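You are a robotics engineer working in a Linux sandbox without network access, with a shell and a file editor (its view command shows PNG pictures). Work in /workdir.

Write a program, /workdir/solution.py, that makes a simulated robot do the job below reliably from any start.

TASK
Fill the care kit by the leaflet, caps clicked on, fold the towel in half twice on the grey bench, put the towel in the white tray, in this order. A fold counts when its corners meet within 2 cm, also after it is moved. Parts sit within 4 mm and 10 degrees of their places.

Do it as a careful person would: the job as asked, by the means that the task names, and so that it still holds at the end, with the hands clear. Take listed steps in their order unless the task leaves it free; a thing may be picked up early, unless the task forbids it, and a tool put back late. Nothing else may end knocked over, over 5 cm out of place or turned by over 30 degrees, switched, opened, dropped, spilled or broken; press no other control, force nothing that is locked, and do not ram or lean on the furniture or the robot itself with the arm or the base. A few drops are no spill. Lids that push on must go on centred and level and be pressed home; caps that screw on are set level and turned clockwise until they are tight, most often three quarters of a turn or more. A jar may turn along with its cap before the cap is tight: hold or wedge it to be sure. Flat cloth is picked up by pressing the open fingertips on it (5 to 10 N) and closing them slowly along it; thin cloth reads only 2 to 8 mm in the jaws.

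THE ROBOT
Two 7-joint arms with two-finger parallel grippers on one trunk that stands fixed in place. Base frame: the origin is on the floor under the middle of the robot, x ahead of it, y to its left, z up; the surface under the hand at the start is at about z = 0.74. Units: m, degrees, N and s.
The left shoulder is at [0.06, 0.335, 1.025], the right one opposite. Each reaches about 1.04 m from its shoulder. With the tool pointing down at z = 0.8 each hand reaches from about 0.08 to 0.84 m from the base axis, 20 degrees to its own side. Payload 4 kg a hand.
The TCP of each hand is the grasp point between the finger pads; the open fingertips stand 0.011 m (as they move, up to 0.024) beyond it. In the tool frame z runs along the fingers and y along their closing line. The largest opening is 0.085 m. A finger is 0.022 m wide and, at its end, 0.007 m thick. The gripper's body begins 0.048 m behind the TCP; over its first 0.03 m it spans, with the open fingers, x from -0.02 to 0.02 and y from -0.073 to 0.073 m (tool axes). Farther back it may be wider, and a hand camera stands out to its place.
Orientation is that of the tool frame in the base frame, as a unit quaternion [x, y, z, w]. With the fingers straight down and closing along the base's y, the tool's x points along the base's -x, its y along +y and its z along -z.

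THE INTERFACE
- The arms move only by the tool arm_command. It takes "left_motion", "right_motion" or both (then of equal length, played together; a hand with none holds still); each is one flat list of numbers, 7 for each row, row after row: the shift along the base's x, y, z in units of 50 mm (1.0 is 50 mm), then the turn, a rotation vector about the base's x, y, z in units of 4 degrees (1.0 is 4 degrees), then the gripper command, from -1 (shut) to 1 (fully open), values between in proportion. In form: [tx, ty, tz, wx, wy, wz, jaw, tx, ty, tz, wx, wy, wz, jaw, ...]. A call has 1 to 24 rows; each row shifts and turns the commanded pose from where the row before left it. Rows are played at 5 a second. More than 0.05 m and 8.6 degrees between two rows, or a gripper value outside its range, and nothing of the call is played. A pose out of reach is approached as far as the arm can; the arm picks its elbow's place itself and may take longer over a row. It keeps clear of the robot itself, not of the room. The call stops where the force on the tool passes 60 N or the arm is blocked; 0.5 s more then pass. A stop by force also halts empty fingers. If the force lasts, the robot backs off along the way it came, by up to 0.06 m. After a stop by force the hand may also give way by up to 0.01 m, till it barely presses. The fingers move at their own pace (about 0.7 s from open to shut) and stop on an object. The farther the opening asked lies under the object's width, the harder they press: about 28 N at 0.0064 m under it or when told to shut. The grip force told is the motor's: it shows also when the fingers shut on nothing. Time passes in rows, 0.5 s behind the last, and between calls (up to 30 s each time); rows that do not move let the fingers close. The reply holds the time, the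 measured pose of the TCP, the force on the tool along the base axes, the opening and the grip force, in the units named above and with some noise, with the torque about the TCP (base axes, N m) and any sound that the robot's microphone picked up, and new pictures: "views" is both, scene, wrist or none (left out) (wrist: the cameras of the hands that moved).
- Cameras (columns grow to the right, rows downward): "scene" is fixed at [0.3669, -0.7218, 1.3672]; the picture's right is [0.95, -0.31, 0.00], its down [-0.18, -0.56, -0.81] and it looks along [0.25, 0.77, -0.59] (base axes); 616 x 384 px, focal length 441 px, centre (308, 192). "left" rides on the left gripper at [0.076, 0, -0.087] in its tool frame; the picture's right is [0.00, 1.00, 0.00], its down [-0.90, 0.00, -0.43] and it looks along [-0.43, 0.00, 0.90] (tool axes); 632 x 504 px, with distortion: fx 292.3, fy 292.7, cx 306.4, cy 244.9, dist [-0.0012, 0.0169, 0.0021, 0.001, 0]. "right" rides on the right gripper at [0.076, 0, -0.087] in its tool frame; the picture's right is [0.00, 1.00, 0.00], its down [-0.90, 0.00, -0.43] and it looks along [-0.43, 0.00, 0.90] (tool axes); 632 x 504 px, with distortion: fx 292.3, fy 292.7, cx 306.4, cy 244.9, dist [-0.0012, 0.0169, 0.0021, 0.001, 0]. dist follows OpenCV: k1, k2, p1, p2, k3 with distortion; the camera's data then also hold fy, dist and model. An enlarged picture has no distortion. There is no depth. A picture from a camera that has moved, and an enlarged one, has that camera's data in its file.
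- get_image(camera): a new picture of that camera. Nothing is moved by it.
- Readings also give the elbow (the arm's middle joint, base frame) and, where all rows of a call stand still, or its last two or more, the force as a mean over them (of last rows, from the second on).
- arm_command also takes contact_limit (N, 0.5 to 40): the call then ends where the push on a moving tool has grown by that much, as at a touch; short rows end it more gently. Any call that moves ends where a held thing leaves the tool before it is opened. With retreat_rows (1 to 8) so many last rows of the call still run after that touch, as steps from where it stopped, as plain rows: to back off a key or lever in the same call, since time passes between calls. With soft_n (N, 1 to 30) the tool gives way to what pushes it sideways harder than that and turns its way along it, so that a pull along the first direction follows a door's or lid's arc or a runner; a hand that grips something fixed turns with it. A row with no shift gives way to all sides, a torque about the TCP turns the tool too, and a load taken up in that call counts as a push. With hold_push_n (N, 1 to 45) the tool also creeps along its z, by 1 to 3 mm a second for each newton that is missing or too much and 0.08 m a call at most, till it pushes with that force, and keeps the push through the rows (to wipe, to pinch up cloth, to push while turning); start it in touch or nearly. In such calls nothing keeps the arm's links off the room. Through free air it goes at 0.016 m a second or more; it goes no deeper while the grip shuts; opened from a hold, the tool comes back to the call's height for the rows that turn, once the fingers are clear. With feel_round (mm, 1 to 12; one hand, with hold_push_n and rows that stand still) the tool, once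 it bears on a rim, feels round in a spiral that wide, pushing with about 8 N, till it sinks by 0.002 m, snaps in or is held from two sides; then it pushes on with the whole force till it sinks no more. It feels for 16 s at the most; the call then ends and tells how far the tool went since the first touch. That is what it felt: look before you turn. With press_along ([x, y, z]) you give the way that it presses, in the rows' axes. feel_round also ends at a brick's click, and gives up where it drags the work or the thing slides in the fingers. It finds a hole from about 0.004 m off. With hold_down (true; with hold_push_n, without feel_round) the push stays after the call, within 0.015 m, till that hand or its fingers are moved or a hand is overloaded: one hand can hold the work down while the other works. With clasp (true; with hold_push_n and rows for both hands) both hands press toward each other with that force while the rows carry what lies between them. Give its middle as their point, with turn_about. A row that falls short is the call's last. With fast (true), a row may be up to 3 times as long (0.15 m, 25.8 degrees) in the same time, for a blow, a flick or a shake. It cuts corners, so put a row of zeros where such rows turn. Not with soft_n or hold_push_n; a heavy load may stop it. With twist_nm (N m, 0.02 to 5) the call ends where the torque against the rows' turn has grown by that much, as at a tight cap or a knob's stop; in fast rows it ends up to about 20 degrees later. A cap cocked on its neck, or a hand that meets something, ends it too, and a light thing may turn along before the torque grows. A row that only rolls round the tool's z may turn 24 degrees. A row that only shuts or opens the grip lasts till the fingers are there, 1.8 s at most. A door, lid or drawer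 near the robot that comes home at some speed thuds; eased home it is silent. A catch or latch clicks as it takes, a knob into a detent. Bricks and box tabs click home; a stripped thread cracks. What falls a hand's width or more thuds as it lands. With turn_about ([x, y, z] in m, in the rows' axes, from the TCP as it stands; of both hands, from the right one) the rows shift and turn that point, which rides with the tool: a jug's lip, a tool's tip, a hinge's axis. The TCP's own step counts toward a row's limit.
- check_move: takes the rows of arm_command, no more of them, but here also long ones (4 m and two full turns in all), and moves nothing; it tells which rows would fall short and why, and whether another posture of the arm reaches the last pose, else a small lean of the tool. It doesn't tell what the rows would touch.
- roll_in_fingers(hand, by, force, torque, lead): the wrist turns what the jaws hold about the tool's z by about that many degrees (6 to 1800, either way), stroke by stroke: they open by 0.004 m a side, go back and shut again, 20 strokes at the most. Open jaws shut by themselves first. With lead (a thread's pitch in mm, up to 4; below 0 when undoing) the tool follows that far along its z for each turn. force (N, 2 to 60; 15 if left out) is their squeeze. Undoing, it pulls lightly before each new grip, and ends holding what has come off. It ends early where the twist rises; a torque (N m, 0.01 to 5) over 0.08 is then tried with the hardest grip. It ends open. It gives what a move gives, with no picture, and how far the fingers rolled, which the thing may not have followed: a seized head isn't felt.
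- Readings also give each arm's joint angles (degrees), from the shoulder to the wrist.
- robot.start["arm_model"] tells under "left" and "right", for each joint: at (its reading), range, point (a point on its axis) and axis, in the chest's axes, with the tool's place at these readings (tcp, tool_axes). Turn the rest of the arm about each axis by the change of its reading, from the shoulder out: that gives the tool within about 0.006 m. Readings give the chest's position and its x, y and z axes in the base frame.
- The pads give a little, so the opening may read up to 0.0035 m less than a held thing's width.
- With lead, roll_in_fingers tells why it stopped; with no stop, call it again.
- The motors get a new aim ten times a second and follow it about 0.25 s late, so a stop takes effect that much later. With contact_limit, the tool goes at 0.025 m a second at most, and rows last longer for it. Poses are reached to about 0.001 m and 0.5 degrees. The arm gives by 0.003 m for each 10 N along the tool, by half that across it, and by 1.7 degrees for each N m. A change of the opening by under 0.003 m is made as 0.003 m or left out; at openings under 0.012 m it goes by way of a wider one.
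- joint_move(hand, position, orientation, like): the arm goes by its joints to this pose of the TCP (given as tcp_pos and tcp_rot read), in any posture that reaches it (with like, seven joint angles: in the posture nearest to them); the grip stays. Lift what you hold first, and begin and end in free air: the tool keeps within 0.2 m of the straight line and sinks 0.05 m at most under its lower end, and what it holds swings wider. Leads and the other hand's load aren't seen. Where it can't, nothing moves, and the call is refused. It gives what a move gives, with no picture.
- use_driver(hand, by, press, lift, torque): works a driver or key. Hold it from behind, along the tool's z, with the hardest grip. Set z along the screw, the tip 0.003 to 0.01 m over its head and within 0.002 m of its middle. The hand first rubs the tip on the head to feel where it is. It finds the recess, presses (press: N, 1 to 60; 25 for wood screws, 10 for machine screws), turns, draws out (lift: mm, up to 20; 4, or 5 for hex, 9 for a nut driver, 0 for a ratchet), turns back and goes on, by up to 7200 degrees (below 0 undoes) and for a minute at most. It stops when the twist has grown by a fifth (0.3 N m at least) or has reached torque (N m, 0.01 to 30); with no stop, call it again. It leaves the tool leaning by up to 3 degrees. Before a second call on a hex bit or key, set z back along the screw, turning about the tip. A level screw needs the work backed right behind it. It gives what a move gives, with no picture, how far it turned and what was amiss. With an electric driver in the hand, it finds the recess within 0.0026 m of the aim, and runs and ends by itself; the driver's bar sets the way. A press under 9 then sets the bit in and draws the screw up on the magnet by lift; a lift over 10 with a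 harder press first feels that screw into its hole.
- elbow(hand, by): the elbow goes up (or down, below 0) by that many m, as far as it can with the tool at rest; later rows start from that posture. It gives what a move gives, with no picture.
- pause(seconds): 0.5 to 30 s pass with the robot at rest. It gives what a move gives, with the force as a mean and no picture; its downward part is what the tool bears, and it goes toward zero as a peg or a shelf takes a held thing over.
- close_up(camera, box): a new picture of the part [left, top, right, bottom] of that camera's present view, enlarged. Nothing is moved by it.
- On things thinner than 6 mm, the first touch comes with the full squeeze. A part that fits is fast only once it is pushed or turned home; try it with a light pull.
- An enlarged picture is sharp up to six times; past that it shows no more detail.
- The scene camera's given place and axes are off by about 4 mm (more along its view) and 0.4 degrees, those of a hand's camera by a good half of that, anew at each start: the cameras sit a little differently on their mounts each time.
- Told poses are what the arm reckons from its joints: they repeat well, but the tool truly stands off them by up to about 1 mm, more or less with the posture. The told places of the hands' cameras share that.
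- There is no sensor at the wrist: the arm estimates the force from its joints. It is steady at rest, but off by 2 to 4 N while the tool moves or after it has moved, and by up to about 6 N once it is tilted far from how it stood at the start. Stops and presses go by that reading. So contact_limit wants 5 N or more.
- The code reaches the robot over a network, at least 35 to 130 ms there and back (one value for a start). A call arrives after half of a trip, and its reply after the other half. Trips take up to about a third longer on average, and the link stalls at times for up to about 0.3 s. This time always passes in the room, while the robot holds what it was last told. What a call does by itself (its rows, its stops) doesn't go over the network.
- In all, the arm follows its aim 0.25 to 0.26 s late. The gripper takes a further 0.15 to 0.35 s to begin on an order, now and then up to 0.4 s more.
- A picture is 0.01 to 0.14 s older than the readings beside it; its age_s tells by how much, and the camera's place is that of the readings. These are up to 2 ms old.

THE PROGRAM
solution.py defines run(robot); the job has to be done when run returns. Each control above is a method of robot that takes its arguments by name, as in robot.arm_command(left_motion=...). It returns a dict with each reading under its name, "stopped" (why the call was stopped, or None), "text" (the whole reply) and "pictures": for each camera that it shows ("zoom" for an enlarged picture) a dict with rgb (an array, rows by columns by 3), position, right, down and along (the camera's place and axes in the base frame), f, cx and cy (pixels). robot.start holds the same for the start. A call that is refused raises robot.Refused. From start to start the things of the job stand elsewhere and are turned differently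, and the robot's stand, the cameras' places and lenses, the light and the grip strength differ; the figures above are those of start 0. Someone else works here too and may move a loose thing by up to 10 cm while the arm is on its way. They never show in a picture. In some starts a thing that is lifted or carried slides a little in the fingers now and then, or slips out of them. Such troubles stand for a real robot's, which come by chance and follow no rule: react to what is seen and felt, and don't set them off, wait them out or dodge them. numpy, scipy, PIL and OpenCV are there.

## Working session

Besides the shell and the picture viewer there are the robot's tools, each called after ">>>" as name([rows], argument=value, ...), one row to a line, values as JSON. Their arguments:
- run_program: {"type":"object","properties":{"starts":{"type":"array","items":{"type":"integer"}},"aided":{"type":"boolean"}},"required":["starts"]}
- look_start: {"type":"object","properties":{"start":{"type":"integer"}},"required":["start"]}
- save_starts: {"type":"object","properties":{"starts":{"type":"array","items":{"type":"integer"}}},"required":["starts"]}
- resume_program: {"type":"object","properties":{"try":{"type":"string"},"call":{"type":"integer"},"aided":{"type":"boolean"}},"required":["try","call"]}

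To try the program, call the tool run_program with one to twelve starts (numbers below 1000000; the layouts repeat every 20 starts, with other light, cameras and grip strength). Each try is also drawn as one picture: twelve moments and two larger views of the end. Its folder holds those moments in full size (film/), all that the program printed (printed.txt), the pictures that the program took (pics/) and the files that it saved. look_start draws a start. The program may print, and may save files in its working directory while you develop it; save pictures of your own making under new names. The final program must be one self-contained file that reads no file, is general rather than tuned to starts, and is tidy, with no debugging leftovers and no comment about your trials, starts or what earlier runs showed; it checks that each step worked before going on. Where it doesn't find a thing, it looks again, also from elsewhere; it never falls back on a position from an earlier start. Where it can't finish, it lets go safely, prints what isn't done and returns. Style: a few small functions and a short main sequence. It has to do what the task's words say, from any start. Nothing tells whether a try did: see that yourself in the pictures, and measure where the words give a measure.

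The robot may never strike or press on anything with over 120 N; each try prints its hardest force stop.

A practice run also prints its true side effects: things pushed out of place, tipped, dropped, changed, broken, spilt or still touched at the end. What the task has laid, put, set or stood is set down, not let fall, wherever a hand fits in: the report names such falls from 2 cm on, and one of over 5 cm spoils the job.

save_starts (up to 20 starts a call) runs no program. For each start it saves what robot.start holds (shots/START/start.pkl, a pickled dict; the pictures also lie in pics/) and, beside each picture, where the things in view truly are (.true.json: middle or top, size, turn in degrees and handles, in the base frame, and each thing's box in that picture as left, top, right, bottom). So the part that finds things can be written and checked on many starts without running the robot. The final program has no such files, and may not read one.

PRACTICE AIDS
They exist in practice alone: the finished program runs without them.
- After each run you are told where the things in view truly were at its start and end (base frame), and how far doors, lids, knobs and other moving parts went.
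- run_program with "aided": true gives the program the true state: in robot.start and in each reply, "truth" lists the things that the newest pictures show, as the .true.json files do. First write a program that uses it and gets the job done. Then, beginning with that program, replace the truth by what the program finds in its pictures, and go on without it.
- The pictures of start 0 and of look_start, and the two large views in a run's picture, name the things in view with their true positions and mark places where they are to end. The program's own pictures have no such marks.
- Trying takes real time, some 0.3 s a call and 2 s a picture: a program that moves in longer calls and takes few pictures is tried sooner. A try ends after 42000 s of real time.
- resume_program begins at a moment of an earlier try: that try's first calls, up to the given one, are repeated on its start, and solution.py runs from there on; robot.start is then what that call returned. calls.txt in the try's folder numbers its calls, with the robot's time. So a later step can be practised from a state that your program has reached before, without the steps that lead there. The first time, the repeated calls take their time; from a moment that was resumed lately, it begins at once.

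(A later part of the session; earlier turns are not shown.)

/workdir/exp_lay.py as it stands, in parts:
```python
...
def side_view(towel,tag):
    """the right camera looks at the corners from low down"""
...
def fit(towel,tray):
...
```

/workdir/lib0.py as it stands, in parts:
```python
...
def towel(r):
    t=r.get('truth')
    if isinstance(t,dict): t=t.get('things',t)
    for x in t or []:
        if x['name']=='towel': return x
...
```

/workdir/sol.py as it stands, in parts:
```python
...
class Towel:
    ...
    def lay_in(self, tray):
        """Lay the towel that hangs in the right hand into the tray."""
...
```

```bash
cd /workdir; sed -n 1,300p src/d_fold.py
```

```text
class Pinches:
    """Both hands upright on a line of the towel. The line's angle is the bearing from the right hand to the left."""
    length = TOWEL_SIDE - BITE

    def __init__(self, centre, angle, span, end_centre):
        self.span, self.turn, self.room = span, {}, 0.155
        for hand in HANDS:
            ends = [(a, easy_yaw(hand, self.point(hand, c, a))) for c, a in ((centre, angle), (end_centre, 90))]
            twist = {turn: max(abs(a + turn - easy) for a, easy in ends) for turn in range(-360, 541, 180)}
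            outward = [turn for turn in twist if (turn % 360 == 180) == (hand == "left") and twist[turn] < 140]
            turn = min(outward or twist, key=twist.get)
            self.turn[hand] = min([turn + skew for skew in (0, 15, -15, 30, -30, 45, -45)], key=lambda t: max(
                18, np.linalg.norm(level_pose(hand, self.point(hand, centre, angle), 0.0, angle + t, BITE)[4:6])))
            self.room = self.room if outward else 0.22

    def point(self, hand, centre, angle):
        return centre + SIDE[hand] * self.span / 2 * heading(angle)

    def poses(self, centre, angle, up, opening=0.0, tilt=(0.0, 0.0)):
        """The hands lean apart as they need room."""
        apart = np.clip((self.room - self.span) * 160, 0, 18)
        return {h: level_pose(h, self.point(h, centre, angle), up, angle + turn, opening,
                              tilt - SIDE[h] * apart * heading(angle + turn) * np.sign(heading(turn)[0]))
                for h, turn in self.turn.items()}

    def hanging(self, x, y, up):
        return self.poses(np.array([x, y - 0.4 * max(0.26 - self.span, 0.0)]), 90, up, tilt=X * np.clip((x - 0.26) * 200, -20, 0))


class Faces:
    """Both hands on the corners of an edge, which they hold from the sides by its faces."""
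    length = TOWEL_SIDE - AHEAD
    span = TOWEL_SIDE - 2 * DEPTH - 0.012

    def poses(self, centre, angle, up, turned):
        """The hands roll, so that the towel leaves them ahead (turned 0), downward (1) or backward (2)."""
        tilt = TILT + np.interp(turned, [0.0, 1.0, 1.5], [0, 10, -5])
        return {h: easy_face_pose(h, centre + SIDE[h] * self.span / 2 * heading(angle), up, angle - 90, tilt, 80 * turned, 8 * turned)
                for h in HANDS}

    def hanging(self, x, y, up):
        return self.poses(np.array([x, y]), 90, up, 1.0)

    def flat(self, centre):
        return self.poses(centre + 0.118 * X, 90, 0.018, 1.4)


def drawn_back(p, way, rise, upright):
    """The leant hand with its fingertips drawn back level and raised, and leant less by upright degrees."""
    new = np.r_[p[:4], p[4:6] - upright * unit(p[4:6]), p[6]]
    return changed(new, fingertip(p) + at_height(-way * unit(p[4:6]), rise) - fingertip(new))


def laying_way(centre, angle, upright=0.0):
    """Poses of the right hand, which holds the folded towel by its corners, from over a place till it lies there.
    They allow for the little that it turns and lags behind."""
    centre, angle = from_frame(np.r_[centre, angle], [0.005, -0.007]), angle - 3
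    diagonal = heading(angle + 45)
    end = Corner("right", centre - 0.1 * diagonal, angle).point(*STACK_GRIP)
    return [easy_face_pose("right", end + 0.158 * along * diagonal, 0.017 + 0.147 * rise, angle + 45 * turned,
                           48 - 3 * turned - upright * (0.3 + 0.7 * turned), 90 * turned) for along, rise, turned in LAY]


class Towel:
    def __init__(self, arms):
        self.arms = arms
        self.front = self.left = self.spot = None
        self.creased_near = self.missed = False

    # ------------------------------------------------------------ looking

    def view(self, target, distance, yaw, lean=9.0, off_axis=16.5, outward=None, **others):
        """The left hand's picture of a place on the bench."""
        p = within_reach("left", view_pose(at_height(target, BENCH_Z), distance, yaw, lean, off_axis), outward)
        self.arms.move({"left": p, **others}, step=0.05, rest=1, views="wrist")
        return self.arms.seen("left")

    def survey_bench(self):
        """Measure the bench's front and left edges, and the left camera's mounting."""
        for target, yaw in (((0.42, 0.28), 270), ((0.35, 0.25), 180), ((0.45, 0.1), 270), ((0.45, 0.45), 270)):
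            pictures = [self.view(target, 0.52, yaw)]
            guess = find_bench(pictures[0])
            if guess is None:
                continue
            pictures += [self.view(guess[:2] + place, 0.26, yaw, 0, 20, X)
                         for place, yaw in (((0.14, -0.05), 270), ((0.07, -0.1), 180), ((0.14, -0.06), 90))]
            corner, mount, share = fit_edges(bench_edges, [dict(p, rgb=p["rgb"][..., 2:].repeat(3, axis=2)) for p in pictures],
                                             guess, np.zeros(6), 0.012)
            print("bench", corner.round(4).tolist(), (mount * 1000).round(1), round(share, 2))
            if share > 0.6:
                self.arms.mount["left"] = mount
                self.front, self.left = from_frame(corner, [0.0, -0.15])[0], from_frame(corner, [0.12, 0.0])[1]
                self.spot = np.array([np.clip(0.36, self.front + 0.035, self.front + 0.085) + TOWEL_SIDE / 2, self.left - 0.17])
                return
        raise Failed("the bench's edges were not found")

    def park(self, y):
        """The right hand's waiting pose. A twisted arm is brought there at once, from far enough back to swing clear of the leaflet."""
        arms, p = self.arms, pose([0.48, y, BENCH_Z + 0.28], 205)
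        if arms.twisted("right"):
            here = arms.pose["right"]
            back = changed(here, [min(0.4 - here[0], 0.0), -0.04, 0.0], z=max(here[2], BENCH_Z + 0.23), opening=OPEN)
            arms.go("right", within_reach("right", back), step=0.05)
            arms.untwist("right", p)
        return p

    def on_bench(self, places):
        return (places[..., 0] > self.front + 0.003) & (places[..., 1] < self.left - 0.003)

    def shape(self, picture, centre, half):
        """Outline and area of the towel round a place. Beyond the bench's edges, the floor is of a warm colour too."""
        plan = Plan(centre, half, 0.001, BENCH_Z + 0.003)
        return outline(plan, plan.draw(picture, warmth(picture)) > np.where(self.on_bench(plan.points), 0.45, 0.85))

    def shape_below(self, place, distance=0.24):
        """The towel's outline and area round a place, seen from straight above."""
        yaw = 90 if self.arms.pose["left"][3] < 150 else 270
        points, area = self.shape(self.view(place, distance, yaw, 0, 20, X), place, 0.17)
        self.note("find")
        if area < 0.002:
            raise Spoilt("the towel is not where it should be")
        return points, area

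    def look(self, centre, room=0.0):
        """Outline and area of the towel, seen from above."""
        yaw = min((180, 270), key=lambda y: abs(y - self.arms.pose["left"][3]))
        picture = self.view(centre, 0.45, yaw, right=self.park(min(centre[1] - 0.38, -0.25) - room))
        self.arms.untwist("right")
        return self.shape(picture, centre, 0.35)

    def locate(self):
        """The towel's outline and area from right above it. It is looked for where it is laid out, then round about."""
        for place in self.spot + [(0.0, -0.02), (0.0, -0.25), (0.2, 0.0), (-0.15, 0.0)]:
            points, area = self.look(place)
            if area > 0.004:
                middle = points.mean(axis=0)
                return self.look(middle) if np.linalg.norm(middle - place) > 0.08 else (points, area)
        raise Failed("the towel was not found on the bench")

    def find(self, corner, reach):
        """The corner as it is seen from straight above."""
        tip = tip_near(self.shape_below(corner.point(0.02, 0.02))[0], corner.place, heading(corner.angle - SIDE[corner.hand] * 45), reach)
        if tip is None:
            raise Spoilt("a corner is not where it should be")
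        return Corner(corner.hand, tip.place, wrap(bearing(tip.inward) + SIDE[corner.hand] * 45))

    # ------------------------------------------------------------ handling cloth

    def sweep(self, poses, opening, sides):
        """Work the fingers slowly to an opening while one fingertip of each hand keeps its place."""
        paths, steps = {}, int(max(abs(opening - p[6]) for p in poses.values()) / 0.007) + 1
        for h, p in poses.items():
            gaps = p[6] + np.clip(np.arange(-1, steps + 2) / steps, 0, 1) * (opening - p[6])
            sway = 0.0006 * rotation(p).apply([1.0, 0.0, 0.0])
            paths[h] = [changed(opened(p, gaps[k], sides[h]), sway * (k % 2), opening=gaps[k + 1]) for k in range(steps + 2)]
        if self.arms.play(paths):
            self.arms.move({h: path[-1] for h, path in paths.items()}, rest=2)

    def press(self, poses, force):
        """Set the fingertips down. Returns the poses in which they press with that force."""
        arms = self.arms
        arms.move({h: changed(p, 0.025 * UP) for h, p in poses.items()}, step=0.025, rest=2)
        free = {h: arms.force(h)[2] for h in poses}
        poses = {h: changed(p, -(0.001 + 0.0003 * force) * UP) for h, p in poses.items()}
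        arms.move({h: changed(p, 0.012 * UP) for h, p in poses.items()}, poses, step=0.02, rest=2)
        return {h: changed(p, np.clip((arms.force(h)[2] - free[h] - force) * 0.0003, -0.003, 0.006) * UP) for h, p in poses.items()}

    def glide(self, *goals, speed=0.02, rest=0, **options):
        """Move through the goals with a gentle start and stop, so that the towel does not swing."""
        hands = list(goals[0])
        nodes = np.array([[self.arms.pose[h] for h in hands]] + [[goal[h] for h in hands] for goal in goals])
        spans = np.abs(np.diff(nodes, axis=0))
        cost = np.maximum(np.linalg.norm(spans[..., :3], axis=-1) / speed,
                          (spans[..., 3] + np.linalg.norm(spans[..., 4:6], axis=-1)) / 8).max(axis=1)
        run = np.r_[0, np.cumsum(cost + 1e-6)]
        pace = np.r_[np.convolve(np.ones(int(np.ceil(run[-1]))), np.ones(4) / 4), np.zeros(rest)]
        reached = np.cumsum(pace) / pace.sum() * run[-1]
        return self.arms.play({h: [np.array([np.interp(r, run, column) for column in nodes[:, k].T]) for r in reached]
                               for k, h in enumerate(hands)}, **options)

    def gripping(self, hand):
        return self.arms.pose[hand][6] == 0.0 and self.arms.width(hand) > 0.0005

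    def feels(self, hand, layers):
        """Whether what the fingers hold is as thick as so many layers."""
        return THICKNESS[layers][0] < self.arms.width(hand) < THICKNESS[layers][1]

    def carry(self, *goals, **options):
        """Glide with the towel in every hand that moves."""
        why = self.glide(*goals, **options)
        if why or not all(map(self.gripping, goals[0])):
            raise Spoilt(why or "the towel is not in the fingers")

    def let_go(self, hands, opening):
        """Open the fingers, draw them back and go up."""
        arms = self.arms
        arms.move({h: changed(arms.pose[h], opening=opening) for h in hands}, rest=1)
        back = {h: within_reach(h, changed(arms.pose[h], -0.05 * rotation(arms.pose[h]).apply(UP))) for h in hands}
        arms.move(back, {h: within_reach(h, changed(p, 0.05 * UP)) for h, p in back.items()}, step=0.025)

    def withdraw(self, uppers, way=0.035, rise=0.003, upright=0.0):
        """Lift the upper fingers, which are on these sides, and draw the lower ones out from under the towel."""
        arms = self.arms
        self.sweep({h: arms.pose[h] for h in uppers}, 0.018, {h: -side for h, side in uppers.items()})
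        back = {h: within_reach(h, drawn_back(arms.pose[h], way, rise, upright)) for h in uppers}
        arms.move(back, step=0.012)
        arms.move({h: within_reach(h, changed(p, 0.08 * UP)) for h, p in back.items()}, rest=1)
        self.note("off")

    def put_down(self):
        """Let go of the towel, in the middle of the free part of the bench if the hands hold it up, and go up."""
        arms = self.arms
        shut = [h for h in HANDS if arms.pose[h][6] == 0.0]
        ends = [fingertip(arms.pose[h]) for h in shut if self.gripping(h)]
        if any(end[2] > BENCH_Z + 0.04 for end in ends):
            middle = np.mean(ends, axis=0)
            shift = at_height(self.spot - middle[:2], 0.0)
            self.glide(*[{h: within_reach(h, changed(arms.pose[h], step)) for h in shut} for step in (
                0.04 * UP, shift - 0.06 * np.r_[X, 0.0] + 0.04 * UP, shift + np.r_[0.06 * X, BENCH_Z + 0.05 - middle[2]])], speed=0.03)
        if shut:
            self.let_go(shut, 0.05)

    def push(self, stops, force):
        """Set the left hand's open fingertips on the towel and take it through the stops, each a dict of poses by hand."""
        arms, start = self.arms, stops[0]["left"]
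        arms.go("left", changed(start, 0.1 * UP), step=0.05)
        arms.untwist("left")
        sunk = self.press({"left": start}, force)["left"][:3] - start[:3]
        self.glide(*[dict(stop, left=changed(stop["left"], sunk)) for stop in stops], speed=0.015)
        arms.go("left", changed(stops[-1]["left"], 0.02 * UP), changed(stops[-1]["left"], 0.08 * UP), step=0.03)
        self.note("slid")

    def at_edge(self, x, out, up, opening, tilt=FLAT):
        """The left hand, held nearly flat, with the end of its lower pad so far out from the bench's left edge."""
        return face_pose("left", np.array([x, self.left + out]), up, 0.0, opening, tilt)

    def take_left(self, place, grip):
        """Wedge the left hand's lower finger under what droops over the left edge beside a corner's place, and shut.
        If what it gets is too thick or too thin, it lets go again. Returns whether it holds."""
        arms, x = self.arms, place[0] + grip.ahead
        clear, wedge = [[self.at_edge(x, out, up, 0.078, tilt) for out, up, tilt in way]
                        for way in (CLEAR_OF_EDGE, WEDGE if place[1] > self.left + 0.022 else SHORT_WEDGE)]
        arms.go("left", *clear, step=0.04)
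        arms.go("left", *wedge, step=0.012, rest=1)
        self.note("under")
        self.sweep({"left": arms.pose["left"]}, 0.0, {"left": -1.0})
        arms.go("left", arms.pose["left"], rest=1)
        self.note("gripped")
        if self.feels("left", grip.layers):
            return True
        self.sweep({"left": arms.pose["left"]}, 0.03, {"left": -1.0})
        arms.go("left", changed(arms.pose["left"], 0.02 * np.r_[Y, 0.0]), *clear[::-1], step=0.025)
        return False

    def pulls(self, corner, grip, follow=None):
        """Pull a corner out over the bench's left edge and yield its place, for each try at a grip. A right hand that holds
        the towel follows by the pose that follow gives. The folded towel is measured by its inner side, for it slides
        off if it is pulled too far."""
        farthest = SHOULDER["left"][0] + np.sqrt(0.634 ** 2 - (self.left + 0.05) ** 2) - grip.ahead
        ahead, square = min(max(corner.place[0], 0.31, self.front + 0.05), farthest), grip is SQUARE
        for out in grip.overhangs:
            end = Corner("left", np.array([ahead, self.left + out]), grip.angle)
            stops = [{"left": pad_pose(c, grip.layers)} for c in (corner, end)]
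            if follow:
                stops[0]["right"], stops[1]["right"] = self.arms.pose["right"], follow(end)
            self.push(stops, 6.0)
            points = self.shape_below(end.point(0.02, 0.075 if square else 0.035), 0.3 if square else 0.24)[0]
            x = (points[np.abs(points[:, 1] - self.left + 0.012) < 0.012, 0] - (out + 0.024) * heading(grip.angle)[1]).min(initial=ahead)
            beside = points[np.abs(points[:, 0] - x - 0.035) < 0.035, 1]
            y = beside.min(initial=9.0) + TOWEL_SIDE / 2 + 0.011 if square else beside.max(initial=-9.0)
            print("   edge", round(x - end.place[0], 3), "overhang", round(y - self.left, 3), round(beside.max(initial=-9.0) - self.left, 3))
            if abs(y - self.left) > 0.08 or abs(x - ahead) > 0.05:
                break
            corner = Corner("left", np.array([x, y + 0.004]), grip.angle)
            if (-0.016 if square else 0.003 - out) < y - end.place[1] < 0.013:
                yield np.array([x, end.place[1]])
                corner.place[1] = corner.place[1] if square else end.place[1]
        raise Spoilt("the left hand did not get the towel's edge")

    def hanging_tip(self, views, place):
        """The corner that hangs free near a place, as the right hand sees it from these views, or None."""
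        arms, pictures, pixels = self.arms, [], []
        for view in views:
            arms.go("right", view, step=0.025, rest=2, views="wrist")
            self.note("flank")
            wide = arms.seen("right")
            pictures.append(arms.close_up("right", wide, place, 0.07))
            mask = warmth(pictures[-1], bench_colour(wide)) > np.where(self.on_bench(sight_ends(pictures[-1])), 0.61, 0.85)
            pixels.append(lowest_point(pictures[-1], mask, place, 0.062))
        if any(pixel is None for pixel in pixels):
            return None
        tip, miss = triangulate(pictures, pixels, place)
        print("   flank", ((tip - place) * 1000).round().tolist(), round(miss * 1000, 1))
        self.note("tip", tip)
        return tip if miss < 0.004 and np.linalg.norm(tip - place) < 0.055 and tip[2] > BENCH_Z + 0.01 else None

    def take_right(self, corner):
        """The left hand pinches the right side edge up, and the right hand shuts on the corner that then hangs free.
```

```bash
cd /workdir; sed -n 300,600p src/d_fold.py
```

```text
        """The left hand pinches the right side edge up, and the right hand shuts on the corner that then hangs free.
        Its far finger keeps short of the cloth beyond the pinch. If that fails, the edge is set down again;
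        the next try leaves a flap of another length."""
        arms, yaw = self.arms, 270 + corner.angle
        flap = FLAPS["missed" if self.missed else "creased" if self.creased_near else "clean"]
        pinch = touch_pose(corner.point(flap + BITE / 2, 0.028), PLY, yaw, (0.0, 0.0), BITE)
        lifted = touch_pose(corner.point(flap - 0.005, 0.028), 0.06 + flap / 2, yaw, -35 * heading(corner.angle + 90), 0.0)

        def round_tip(tip, *shifts):
            def poses(back):
                p = face_pose("right", tip, 0.0, corner.angle, 0.0, 55, np.interp(tip[2] - lifted[2], [-0.04, -0.015], [-65, -10]), back)
                return [changed(p, tip + rotation(p).apply(np.add([AHEAD, 0.0, DEPTH], shift)) - fingertip(p), opening=0.07) for shift in shifts]
            return eased("right", poses)

        low = at_height(corner.point(flap - 0.04, -0.017), BENCH_Z + 0.035)
        wait, = round_tip(low, (0.03, 0.0, -0.13))
        arms.move({"left": changed(pinch, 0.08 * UP), "right": wait}, step=0.05)
        self.sweep(self.press({"left": pinch}, PRESS), 0.0, {"left": -1.0})
        pinched = arms.pose["left"]
        self.carry({"left": lifted})
        for aside in (0.0, 0.016, -0.016):
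            tip = self.hanging_tip(round_tip(low, *[(-0.015, aside + y, -0.09) for y in (0.027, -0.027)]), low + [-0.005, -0.003, 0.033])
            if tip is None:
                continue
            narrower = np.clip((tip - fingertip(lifted)) @ rotation(wait).apply([0.0, 1.0, 0.0]) + 0.005, 0.0, 0.02)
            before, grip = [changed(p, opening=p[6] - narrower) for p in round_tip(tip, *[(0.0, -narrower / 2, z) for z in (-0.05, 0.0)])]
            arms.go("right", before, grip, step=0.015, rest=1, contact_limit=15)
            arms.go("right", changed(grip, opening=0.0), rest=1)
            self.note("rightgrip")
            if self.feels("right", 1):
                self.missed = False
                self.let_go(["left"], 0.04)
                return self.carry({"right": easy_face_pose("right", corner.point(AHEAD - 0.01, DEPTH + 0.01), 0.022, corner.angle)})
            arms.go("right", grip, before, step=0.025)
        self.missed = not self.missed
        arms.go("right", wait, step=0.025)
        self.carry({"left": changed(pinched, 0.012 * UP)})
        raise Spoilt("the right hand did not get the corner")

    # ------------------------------------------------------------ spreading

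    def raised(self, hold, centre, angle):
        """The way up from two pinches to where the towel hangs free."""
        top = np.array([self.front + 0.08, self.spot[1]])
        return [hold.poses(centre + share * (top - centre), angle + share * (90 - angle), up)
                for share, up in ((0.3, 0.16), (0.65, 0.26))] + [hold.hanging(*top, hold.length + 0.047)]

    def approach(self, hold, centre, angle):
        """The way to just above two pinches."""
        poses = hold.poses(centre, angle, 0.1, BITE)
        return {h: within_reach(h, changed(p, at_height(0.03 * SIDE[h] * heading(angle), 0.08))) for h, p in poses.items()}, poses

    def choose_grip(self, options, skip):
        """The best pair of tips that the hands can take and lay out, after skipping so many."""
        usable = []
        for _, grip in options[:12]:
            centre, angle, span, _ = grip.line()
            hold = Pinches(centre, angle, span, self.spot)
            ok = self.arms.reaches(*self.approach(hold, centre, angle), hold.poses(centre, angle, 0.0, BITE), *self.raised(hold, centre, angle))
            print("option", (centre * 1000).round().tolist(), round(angle), round(span, 3), hold.turn, ok)
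            usable += [(grip, hold)] * ok
            if len(usable) > skip:
                break
        if not usable:
            raise Failed("the towel shows no edge that the hands can take")
        return usable[-1]

    def comb(self, hold, flat=False):
        """Pull the hanging towel taut between the hands, and draw it onto the bench over the front edge, if flat then all of it."""
        arms, y, top = self.arms, self.spot[1], hold.length + 0.047
        self.note("lifted")
        before = hold.span - np.linalg.norm(fingertip(arms.pose["left"]) - fingertip(arms.pose["right"]))
        hold.span += 0.12
        arms.move(hold.hanging(self.front + 0.08, y, top), step=0.005, contact_limit=5)
        hold.span = before + np.linalg.norm(fingertip(arms.pose["left"]) - fingertip(arms.pose["right"])) - 0.005
        print("span", round(hold.span, 3))
        self.carry(hold.hanging(self.front + 0.06, y, top))
        end = hold.flat(self.spot) if flat else hold.hanging(self.spot[0] - TOWEL_SIDE / 2 + hold.length - 0.015, y, 0.055)
        self.carry(*[hold.hanging(self.front + x, y, up) for x, up in ((-0.035, top - 0.02), (-0.035, top - 0.11), (0.12, 0.09))], end, rest=1)
        self.note("drawn")

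    def lay_out(self, grip, hold):
        """Pinch the towel up by two tips, comb it and let go. The inner fingers keep their place as they shut."""
        arms = self.arms
        above, near = self.approach(hold, *grip.line()[:2])
        arms.move(above, step=0.05)
        for hand in HANDS:
            arms.untwist(hand)
        arms.move(near, step=0.05, rest=2, views="wrist")
        grip.ends = {h: t.quality > 0.1 and tip_near(self.shape(arms.seen(h), t.place, 0.16)[0], t.place, t.inward, 0.015) or t
                     for h, t in grip.ends.items()}
        centre, angle, hold.span, inward = grip.line()
        poses = self.press(hold.poses(centre, angle, PLY / 2, BITE, inward * np.degrees(PLY / BITE)), PRESS)
        self.note("pressed")
        self.sweep(poses, 0.0, {h: np.round(rotation(p).apply([0.0, 1.0, 0.0])[:2] @ inward * 0.7) for h, p in poses.items()})
        self.note("shut")
        hold.span -= 0.008
        self.carry(hold.poses(centre + inward * BITE / 2, angle, 0.04), speed=0.02)
        self.carry(*self.raised(hold, centre, angle), speed=0.04)
        self.creased_near = False
        self.comb(hold)
        self.glide(hold.hanging(arms.pose["left"][0] + 0.02, self.spot[1], 0.005), rest=1)
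        self.let_go(HANDS, 0.06)

    def spread(self):
        """Lay the towel out till its near corners are clean. Returns them."""
        best, stalled, combed = 0.0, 0, False
        for _ in range(7):
            points, area = self.locate()
            self.note(f"look area {area:.4f}")
            best, stalled = max(best, area), 0 if area > best + 0.003 or area > 0.078 else stalled + 1
            found = [t for t in tips(points) if self.on_bench(t.place)]
            print([((t.place * 1000).round().tolist(), round(t.angle), round(float(t.quality), 2)) for t in found if t.angle < 125])
            corners = near_corners(points, tips(points))
            if corners and area > 0.052:
                return corners
            try:
                self.lay_out(*self.choose_grip(ranked(points, found, combed), stalled // 2 % 2))
                combed = True
            except Spoilt as trouble:
                print("SPOILT", trouble)
                self.put_down()
                combed = False
        raise Failed("the towel could not be spread out")

    # ------------------------------------------------------------ folding

    def take_edge(self, left, right):
        """Take the near corners by their faces, the right one first, and lift the towel."""
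        arms, hold = self.arms, Faces()
        self.take_right(self.find(right, 0.03))
        self.note("right off")
        grip = CREASED if self.creased_near else CLEAN
        for place in self.pulls(self.find(left, 0.1), grip, lambda end: easy_face_pose("right", end.point(AHEAD, 0.262), 0.022, 0.0)):
            if self.take_left(place, grip):
                break
        self.note("left off")
        ends = [fingertip(arms.pose[h])[:2] for h in HANDS]
        centre, angle, top = np.mean(ends, axis=0), bearing(ends[0] - ends[1]), np.array([self.front + 0.08, self.spot[1]])
        self.carry({h: changed(arms.pose[h], 0.015 * UP) for h in HANDS}, hold.poses(centre, angle, 0.04, 0.0))
        self.note("held")
        self.carry(*[hold.poses(centre + share * (top - centre), angle + share * (90 - angle), up, turned)
                     for share, up, turned in ((0.3, 0.16, 0.8), (1.0, hold.length + 0.047, 1.0))], speed=0.04)
        return hold

    def draw_out(self):
        """Bring the towel to lie flat with its far edge in the hands. Each pass swaps the near and the far edge, and the
        corners that the heap was pinched by stay creased: they must be in the hands now, so that they end up inside."""
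        for _ in range(4):
            hold = self.take_edge(*self.spread())
            self.creased_near = not self.creased_near
            self.comb(hold, flat=self.creased_near)
            if not self.creased_near:
                return hold
            self.withdraw(SIDE)
        raise Spoilt("the towel does not stay flat")

    def first_fold(self, hold):
        """Lay the far edge, which the hands hold, onto the near one. If its corners are not clean, it is laid back.
        The hands stop short by what the corners creep on when they are let go."""
        arms, radius = self.arms, TOWEL_SIDE / 2 - AHEAD
        near = {h: fingertip(arms.pose[h])[:2] + (0.045 - hold.length) * X + SIDE[h] * 0.02 * Y for h in HANDS}
        uneven = (hold.span + 0.005 + 2 * DEPTH - TOWEL_SIDE) / 2

        def arc(turn):
            left, right = [near[h] + turn / 180 * creep * X for h, creep in zip(HANDS, (0.002, 0.01))]
            along, ahead = unit(left - right), AHEAD + radius * (1 + heading(turn)[0])
            return hold.poses((left + right) / 2 - ahead * across(along) + uneven * along, bearing(along),
                              0.011 + 0.7 * radius * heading(turn)[1], np.interp(turn, [8, 45, 75, 170], [1.5, 1.0, 1.0, 0.0]))

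        for turns, reach in (((45, 60, 75, 90, 105), 0.09), ((120, 140), 0.04)):
            self.carry(*map(arc, turns), rest=1, views="wrist")
            self.note("arc")
            seen = {h: outermost(self.shape(arms.seen(h), near[h], 0.16)[0], Corner(h, near[h], 0.0), reach) for h in HANDS}
            near = {h: place for h, (place, _) in seen.items()}
            self.note("near", seen)
        if max(gap for _, gap in seen.values()) > 0.013 or not 0.272 < np.linalg.norm(near["left"] - near["right"]) < 0.31 \
                or abs(uneven) > 0.008:
            self.carry(*map(arc, (120, 90, 60, 45)), hold.flat(self.spot), speed=0.03, rest=1)
            self.withdraw(SIDE)
            raise Spoilt("the corners are not clean")
        self.carry(arc(155), arc(168), arc(180), speed=0.012, rest=1)
        self.note("landed")
        self.withdraw(SIDE)

    def second_fold(self):
        """Pull the left end over the bench's edge, grip it and peel it over onto the right end. Returns the corners there.
        It goes beyond them by what it creeps back later."""
        points, area = self.look(self.spot - 0.075 * X, 0.3)
        self.note("FOLD1")
        if not neat(points, area, TOWEL_SIDE):
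            raise Spoilt("the first fold is askew")
        corners = quad(points)
        angle = bearing(corners[0] - corners[1]) - 90
        for end in self.pulls(Corner("left", self.find(Corner("left", corners[0], angle), 0.03).place, angle), STRIP):
            near = self.find(Corner("right", end - 0.285 * Y, 0.0), 0.05).place
            self.note("stack", near)
            if self.take_left(end, STRIP):
                break
        self.note("left off")
        start, corners = fingertip(self.arms.pose["left"])[:2], Corner("right", near, bearing(end - near) - 90)
        goal = corners.point(start[0] - end[0] + 0.001, end[1] - start[1] - 0.0065)
        way = [{"left": face_pose("left", start + share * (goal - start), up, share * corners.angle, 0.0, tilt)} for share, up, tilt in PEEL]
        self.carry(*way[:-4])
        self.carry(*way[-4:], speed=0.015, rest=1)
        self.note("over")
        self.withdraw({"left": -1.0})
        return corners

    # ------------------------------------------------------------ stowing

    def check_folded(self, corners):
        """Look whether the towel is a neat square. Returns its corners as they are seen."""
        points, area = self.shape_below(corners.point(0.075, 0.075), 0.3)
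        self.note("FOLD2")
        tip = tip_near(points, corners.place, heading(corners.angle + 45), 0.04)
        if not neat(points, area, TOWEL_SIDE / 2) or tip is None:
            raise Spoilt("the second fold is askew")
        return Corner("right", tip.place, (cv2.minAreaRect((points * 1000).astype(np.float32))[2] + 45) % 90 - 45)

    def pick_folded(self, corners):
        """Turn the folded towel's open side out over the left edge, and take it with the left hand. Returns the corners' place."""
        return next(place for place in self.pulls(Corner("left", corners.place, corners.angle + 90), SQUARE) if self.take_left(place, SQUARE))

    def hand_over(self, place):
        """Lift the folded towel, whose corners lie at a place beside the left hand's fingers, and pass them to the right hand.
        Till that has them, the gripped edge is kept level, or the layers would part; then the corners are turned up.
        The right fingers slide up to the corners nearly shut, which straightens them."""
        arms = self.arms
        self.note("left off")
        start, top = fingertip(arms.pose["left"])[:2], np.array([max(0.4, self.front + 0.12), self.left - 0.22])
        self.carry(*[{"left": face_pose("left", start + share * (top - start), up, 0.0, 0.0, tilt, roll)} for share, up, tilt, roll in LIFT],
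                   speed=0.025, rest=2)

        def both(turn, further):
            left, right = [face_pose(h, top, LIFT[-1][1] + turn / 900, 0.0, 0.0, tilt, 90) for h, tilt in zip(HANDS, (LIFT[-1][2] + turn, 88 - turn))]
            tips = fingertip(left) + rotation(left).apply([place[0] - start[0], 0.0, start[1] - place[1]])
            return {"left": left, "right": changed(right, tips + rotation(right).apply([STACK_GRIP[0] + further, 0.0, STACK_GRIP[1]]) - fingertip(right))}

        for further in (0.0, 0.008):
            grip = both(0, further)["right"]
            before, below = [changed(grip, rotation(grip).apply([0.028, 0.0, z]), opening=0.07) for z in (-0.07, 0.0)]
            arms.go("right", before, step=0.05)
            self.note("offered")
            arms.go("right", below, step=0.02, rest=1)
            arms.go("right", changed(below, opening=0.016), rest=1)
            arms.go("right", changed(grip, opening=0.016), step=0.01, rest=1)
            self.note("combed")
            arms.go("right", grip, rest=1)
            self.note("right off")
            if self.feels("right", 4):
                self.carry(*[both(turn, further) for turn in (11, 22, 33, 43)])
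                self.note("both")
                self.let_go(["left"], 0.03)
                arms.go("left", changed(arms.pose["left"], 0.12 * np.r_[Y, 0.0]))
                self.note("passed")
                return
            self.let_go(["right"], 0.07)
        raise Spoilt("the right hand did not get all layers")

    def choose_way(self, tray):
        """The easiest way into the tray's empty part. The right hand keeps off the foam's side, and if it can off the leaflet's."""
        centre = from_frame(tray, POCKET)
        easy = easy_yaw("right", centre)

        def strain(angle):
            way = laying_way(centre, angle)
            return max(abs(stretch("right", p) - 0.48) for p in way) + max(abs(p[3] - easy) for p in way) / 1500 + 0.15 * max(heading(angle)[1], 0.0)

        for angle in sorted((easy - 157 + wrap(tray[2] + side - easy + 157) for side in (0, 90, -90)), key=strain):
            for upright in (0, 8, 16, 24):
                way = laying_way(centre, angle, upright)
                if self.arms.reaches(*[{"right": p} for p in (*way, drawn_back(way[-1], *OUT_OF_TRAY))]):
                    print("way", round(angle), upright)
                    return [{"right": p} for p in way]
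        raise Spoilt("the tray is out of reach")

    def lay_in(self, tray):
        """Lay the towel that hangs in the right hand into the tray."""
        way = self.choose_way(tray)
        self.carry(way[0], speed=0.03, rest=2)
        self.note("overtray")
        self.carry(*way[1:], speed=0.018, rest=1)
        self.note("laid")
        self.withdraw({"right": -1.0}, *OUT_OF_TRAY)

    def check_stowed(self, tray):
        """Look whether the towel lies in the tray's empty part as a neat square."""
        arms, centre = self.arms, from_frame(tray, POCKET)
        arms.go("right", within_reach("right", changed(arms.pose["right"], z=BENCH_Z + 0.17)))
        view = view_pose(at_height(centre, BENCH_Z), 0.3, arms.pose["right"][3], 0, 20)
        arms.go("right", within_reach("right", view), rest=1, views="wrist")
        points, area = self.shape(arms.seen("right"), centre, 0.14)
        self.note("END")
        if not neat(points, area, TOWEL_SIDE / 2) or np.abs(to_frame(tray, points) - POCKET).max() > 0.104:
            raise Failed("the towel does not lie neatly in the tray")
```

```bash
cd /workdir; cat > variant.py <<'E'
V.update(land=(84,62),stop=(-54,-53),hand=2,high=0.020)
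towel.lay_in(tray)
fit(towel,tray)
side_view(towel,'side')
E
cmp solution.py exp_lay.py
```

```text
(no output)
```

>>> resume_program(try="063_start303", call=260, aided=true)

```text
start 303: the program ran to its end; ended at 604 s after 13 calls; force stops 0; side effects: none; picture: runs/069_start303/film.png
truly, at the start (base frame, m): white tray middle [0.532, -0.418, 0.751], turned -14.0 degrees; lens mist bottle middle [0.591, -0.428, 0.781], turned -14.0 degrees; black dust blower middle [0.48, -0.403, 0.79], turned -14.0 degrees; anti-fog dropper middle [0.46, -0.46, 0.774], turned -14.0 degrees; seal grease pot middle [0.518, -0.474, 0.761], turned -14.0 degrees; purple lens brush middle [0.577, -0.489, 0.773], turned -14.0 degrees; yellow swab tube middle [0.54, -0.416, 0.775], turned -14.0 degrees; blue mist cap middle [0.441, -0.513, 0.756], turned -14.0 degrees; green dropper cap middle [0.571, -0.545, 0.754], turned -14.0 degrees; orange grease lid middle [0.487, -0.524, 0.749], turned -14.0 degrees; purple brush cap middle [0.532, -0.535, 0.757], turned -14.0 degrees; towel middle [0.608, 0.062, 0.767], its own corners [[0.701, 0.018, 0.741], [0.673, 0.116, 0.741], [0.528, 0.081, 0.741], [0.565, -0.004, 0.741]], 29% lying open; grey bench top [0.748, -0.336, 0.74], turned 90.0 degrees; white tray top [0.519, -0.471, 0.744], turned -14.0 degrees; teal t-shirt middle [0.757, -0.856, 0.772], its own corners (two of the hem, then the upper outer ends) [[0.743, -0.771, 0.742], [0.761, -0.848, 0.741], [0.659, -0.904, 0.741], [0.831, -0.799, 0.741]], the middle of its top edge [0.729, -0.946, 0.742], 21% lying open
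truly, at the end (base frame, m): white tray middle [0.532, -0.418, 0.751], turned -14.0 degrees; lens mist bottle middle [0.501, -0.283, 0.783], turned -14.0 degrees; black dust blower middle [0.562, -0.298, 0.792], turned -13.0 degrees; anti-fog dropper middle [0.625, -0.312, 0.776], turned -14.0 degrees; seal grease pot middle [0.487, -0.334, 0.763], turned -14.0 degrees; purple lens brush middle [0.549, -0.351, 0.775], turned -14.0 degrees; yellow swab tube middle [0.612, -0.364, 0.777], turned -14.0 degrees; blue mist cap middle [0.501, -0.283, 0.812], turned -14.0 degrees; green dropper cap middle [0.625, -0.312, 0.8], turned -14.0 degrees; orange grease lid middle [0.487, -0.334, 0.78], turned -14.0 degrees; purple brush cap middle [0.549, -0.351, 0.795], turned -14.0 degrees; towel middle [0.521, -0.461, 0.753], its own corners [[0.468, -0.374, 0.748], [0.475, -0.385, 0.756], [0.469, -0.381, 0.757], [0.466, -0.375, 0.745]], 26% lying open; grey bench top [0.748, -0.336, 0.74], turned 90.0 degrees; white tray top [0.519, -0.471, 0.744], turned -14.0 degrees
overtray z [304.0, 306.0, 292.0, 305.0] rel [[4.0, 4.0], [5.0, 4.0], [10.0, 0.0]] max 14
laid z [23.0, 41.0, 32.0, 42.0] rel [[-5.0, 5.0], [-2.0, 14.0], [0.0, 2.0]] max 19
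off z [5.0, 8.0, 16.0, 17.0] rel [[-1.0, 2.0], [8.0, 11.0], [5.0, 4.0]] max 17
extent [-101.  -78.] [69. 74.] rect [-15.  -5.] [166. 154.] 3
side z [5.0, 8.0, 16.0, 17.0] rel [[-1.0, 2.0], [8.0, 11.0], [5.0, 4.0]] max 17
parts []
centre [[-11.0, -0.0], [-82.0, -73.0], [-73.0, -63.0], [-76.0, -70.0], [-81.0, -74.0]]
```

```bash
cd /workdir; python3 z2.py 4 380 '069_303:.*:scene' '069_303:side:right'
```

```text
4
```

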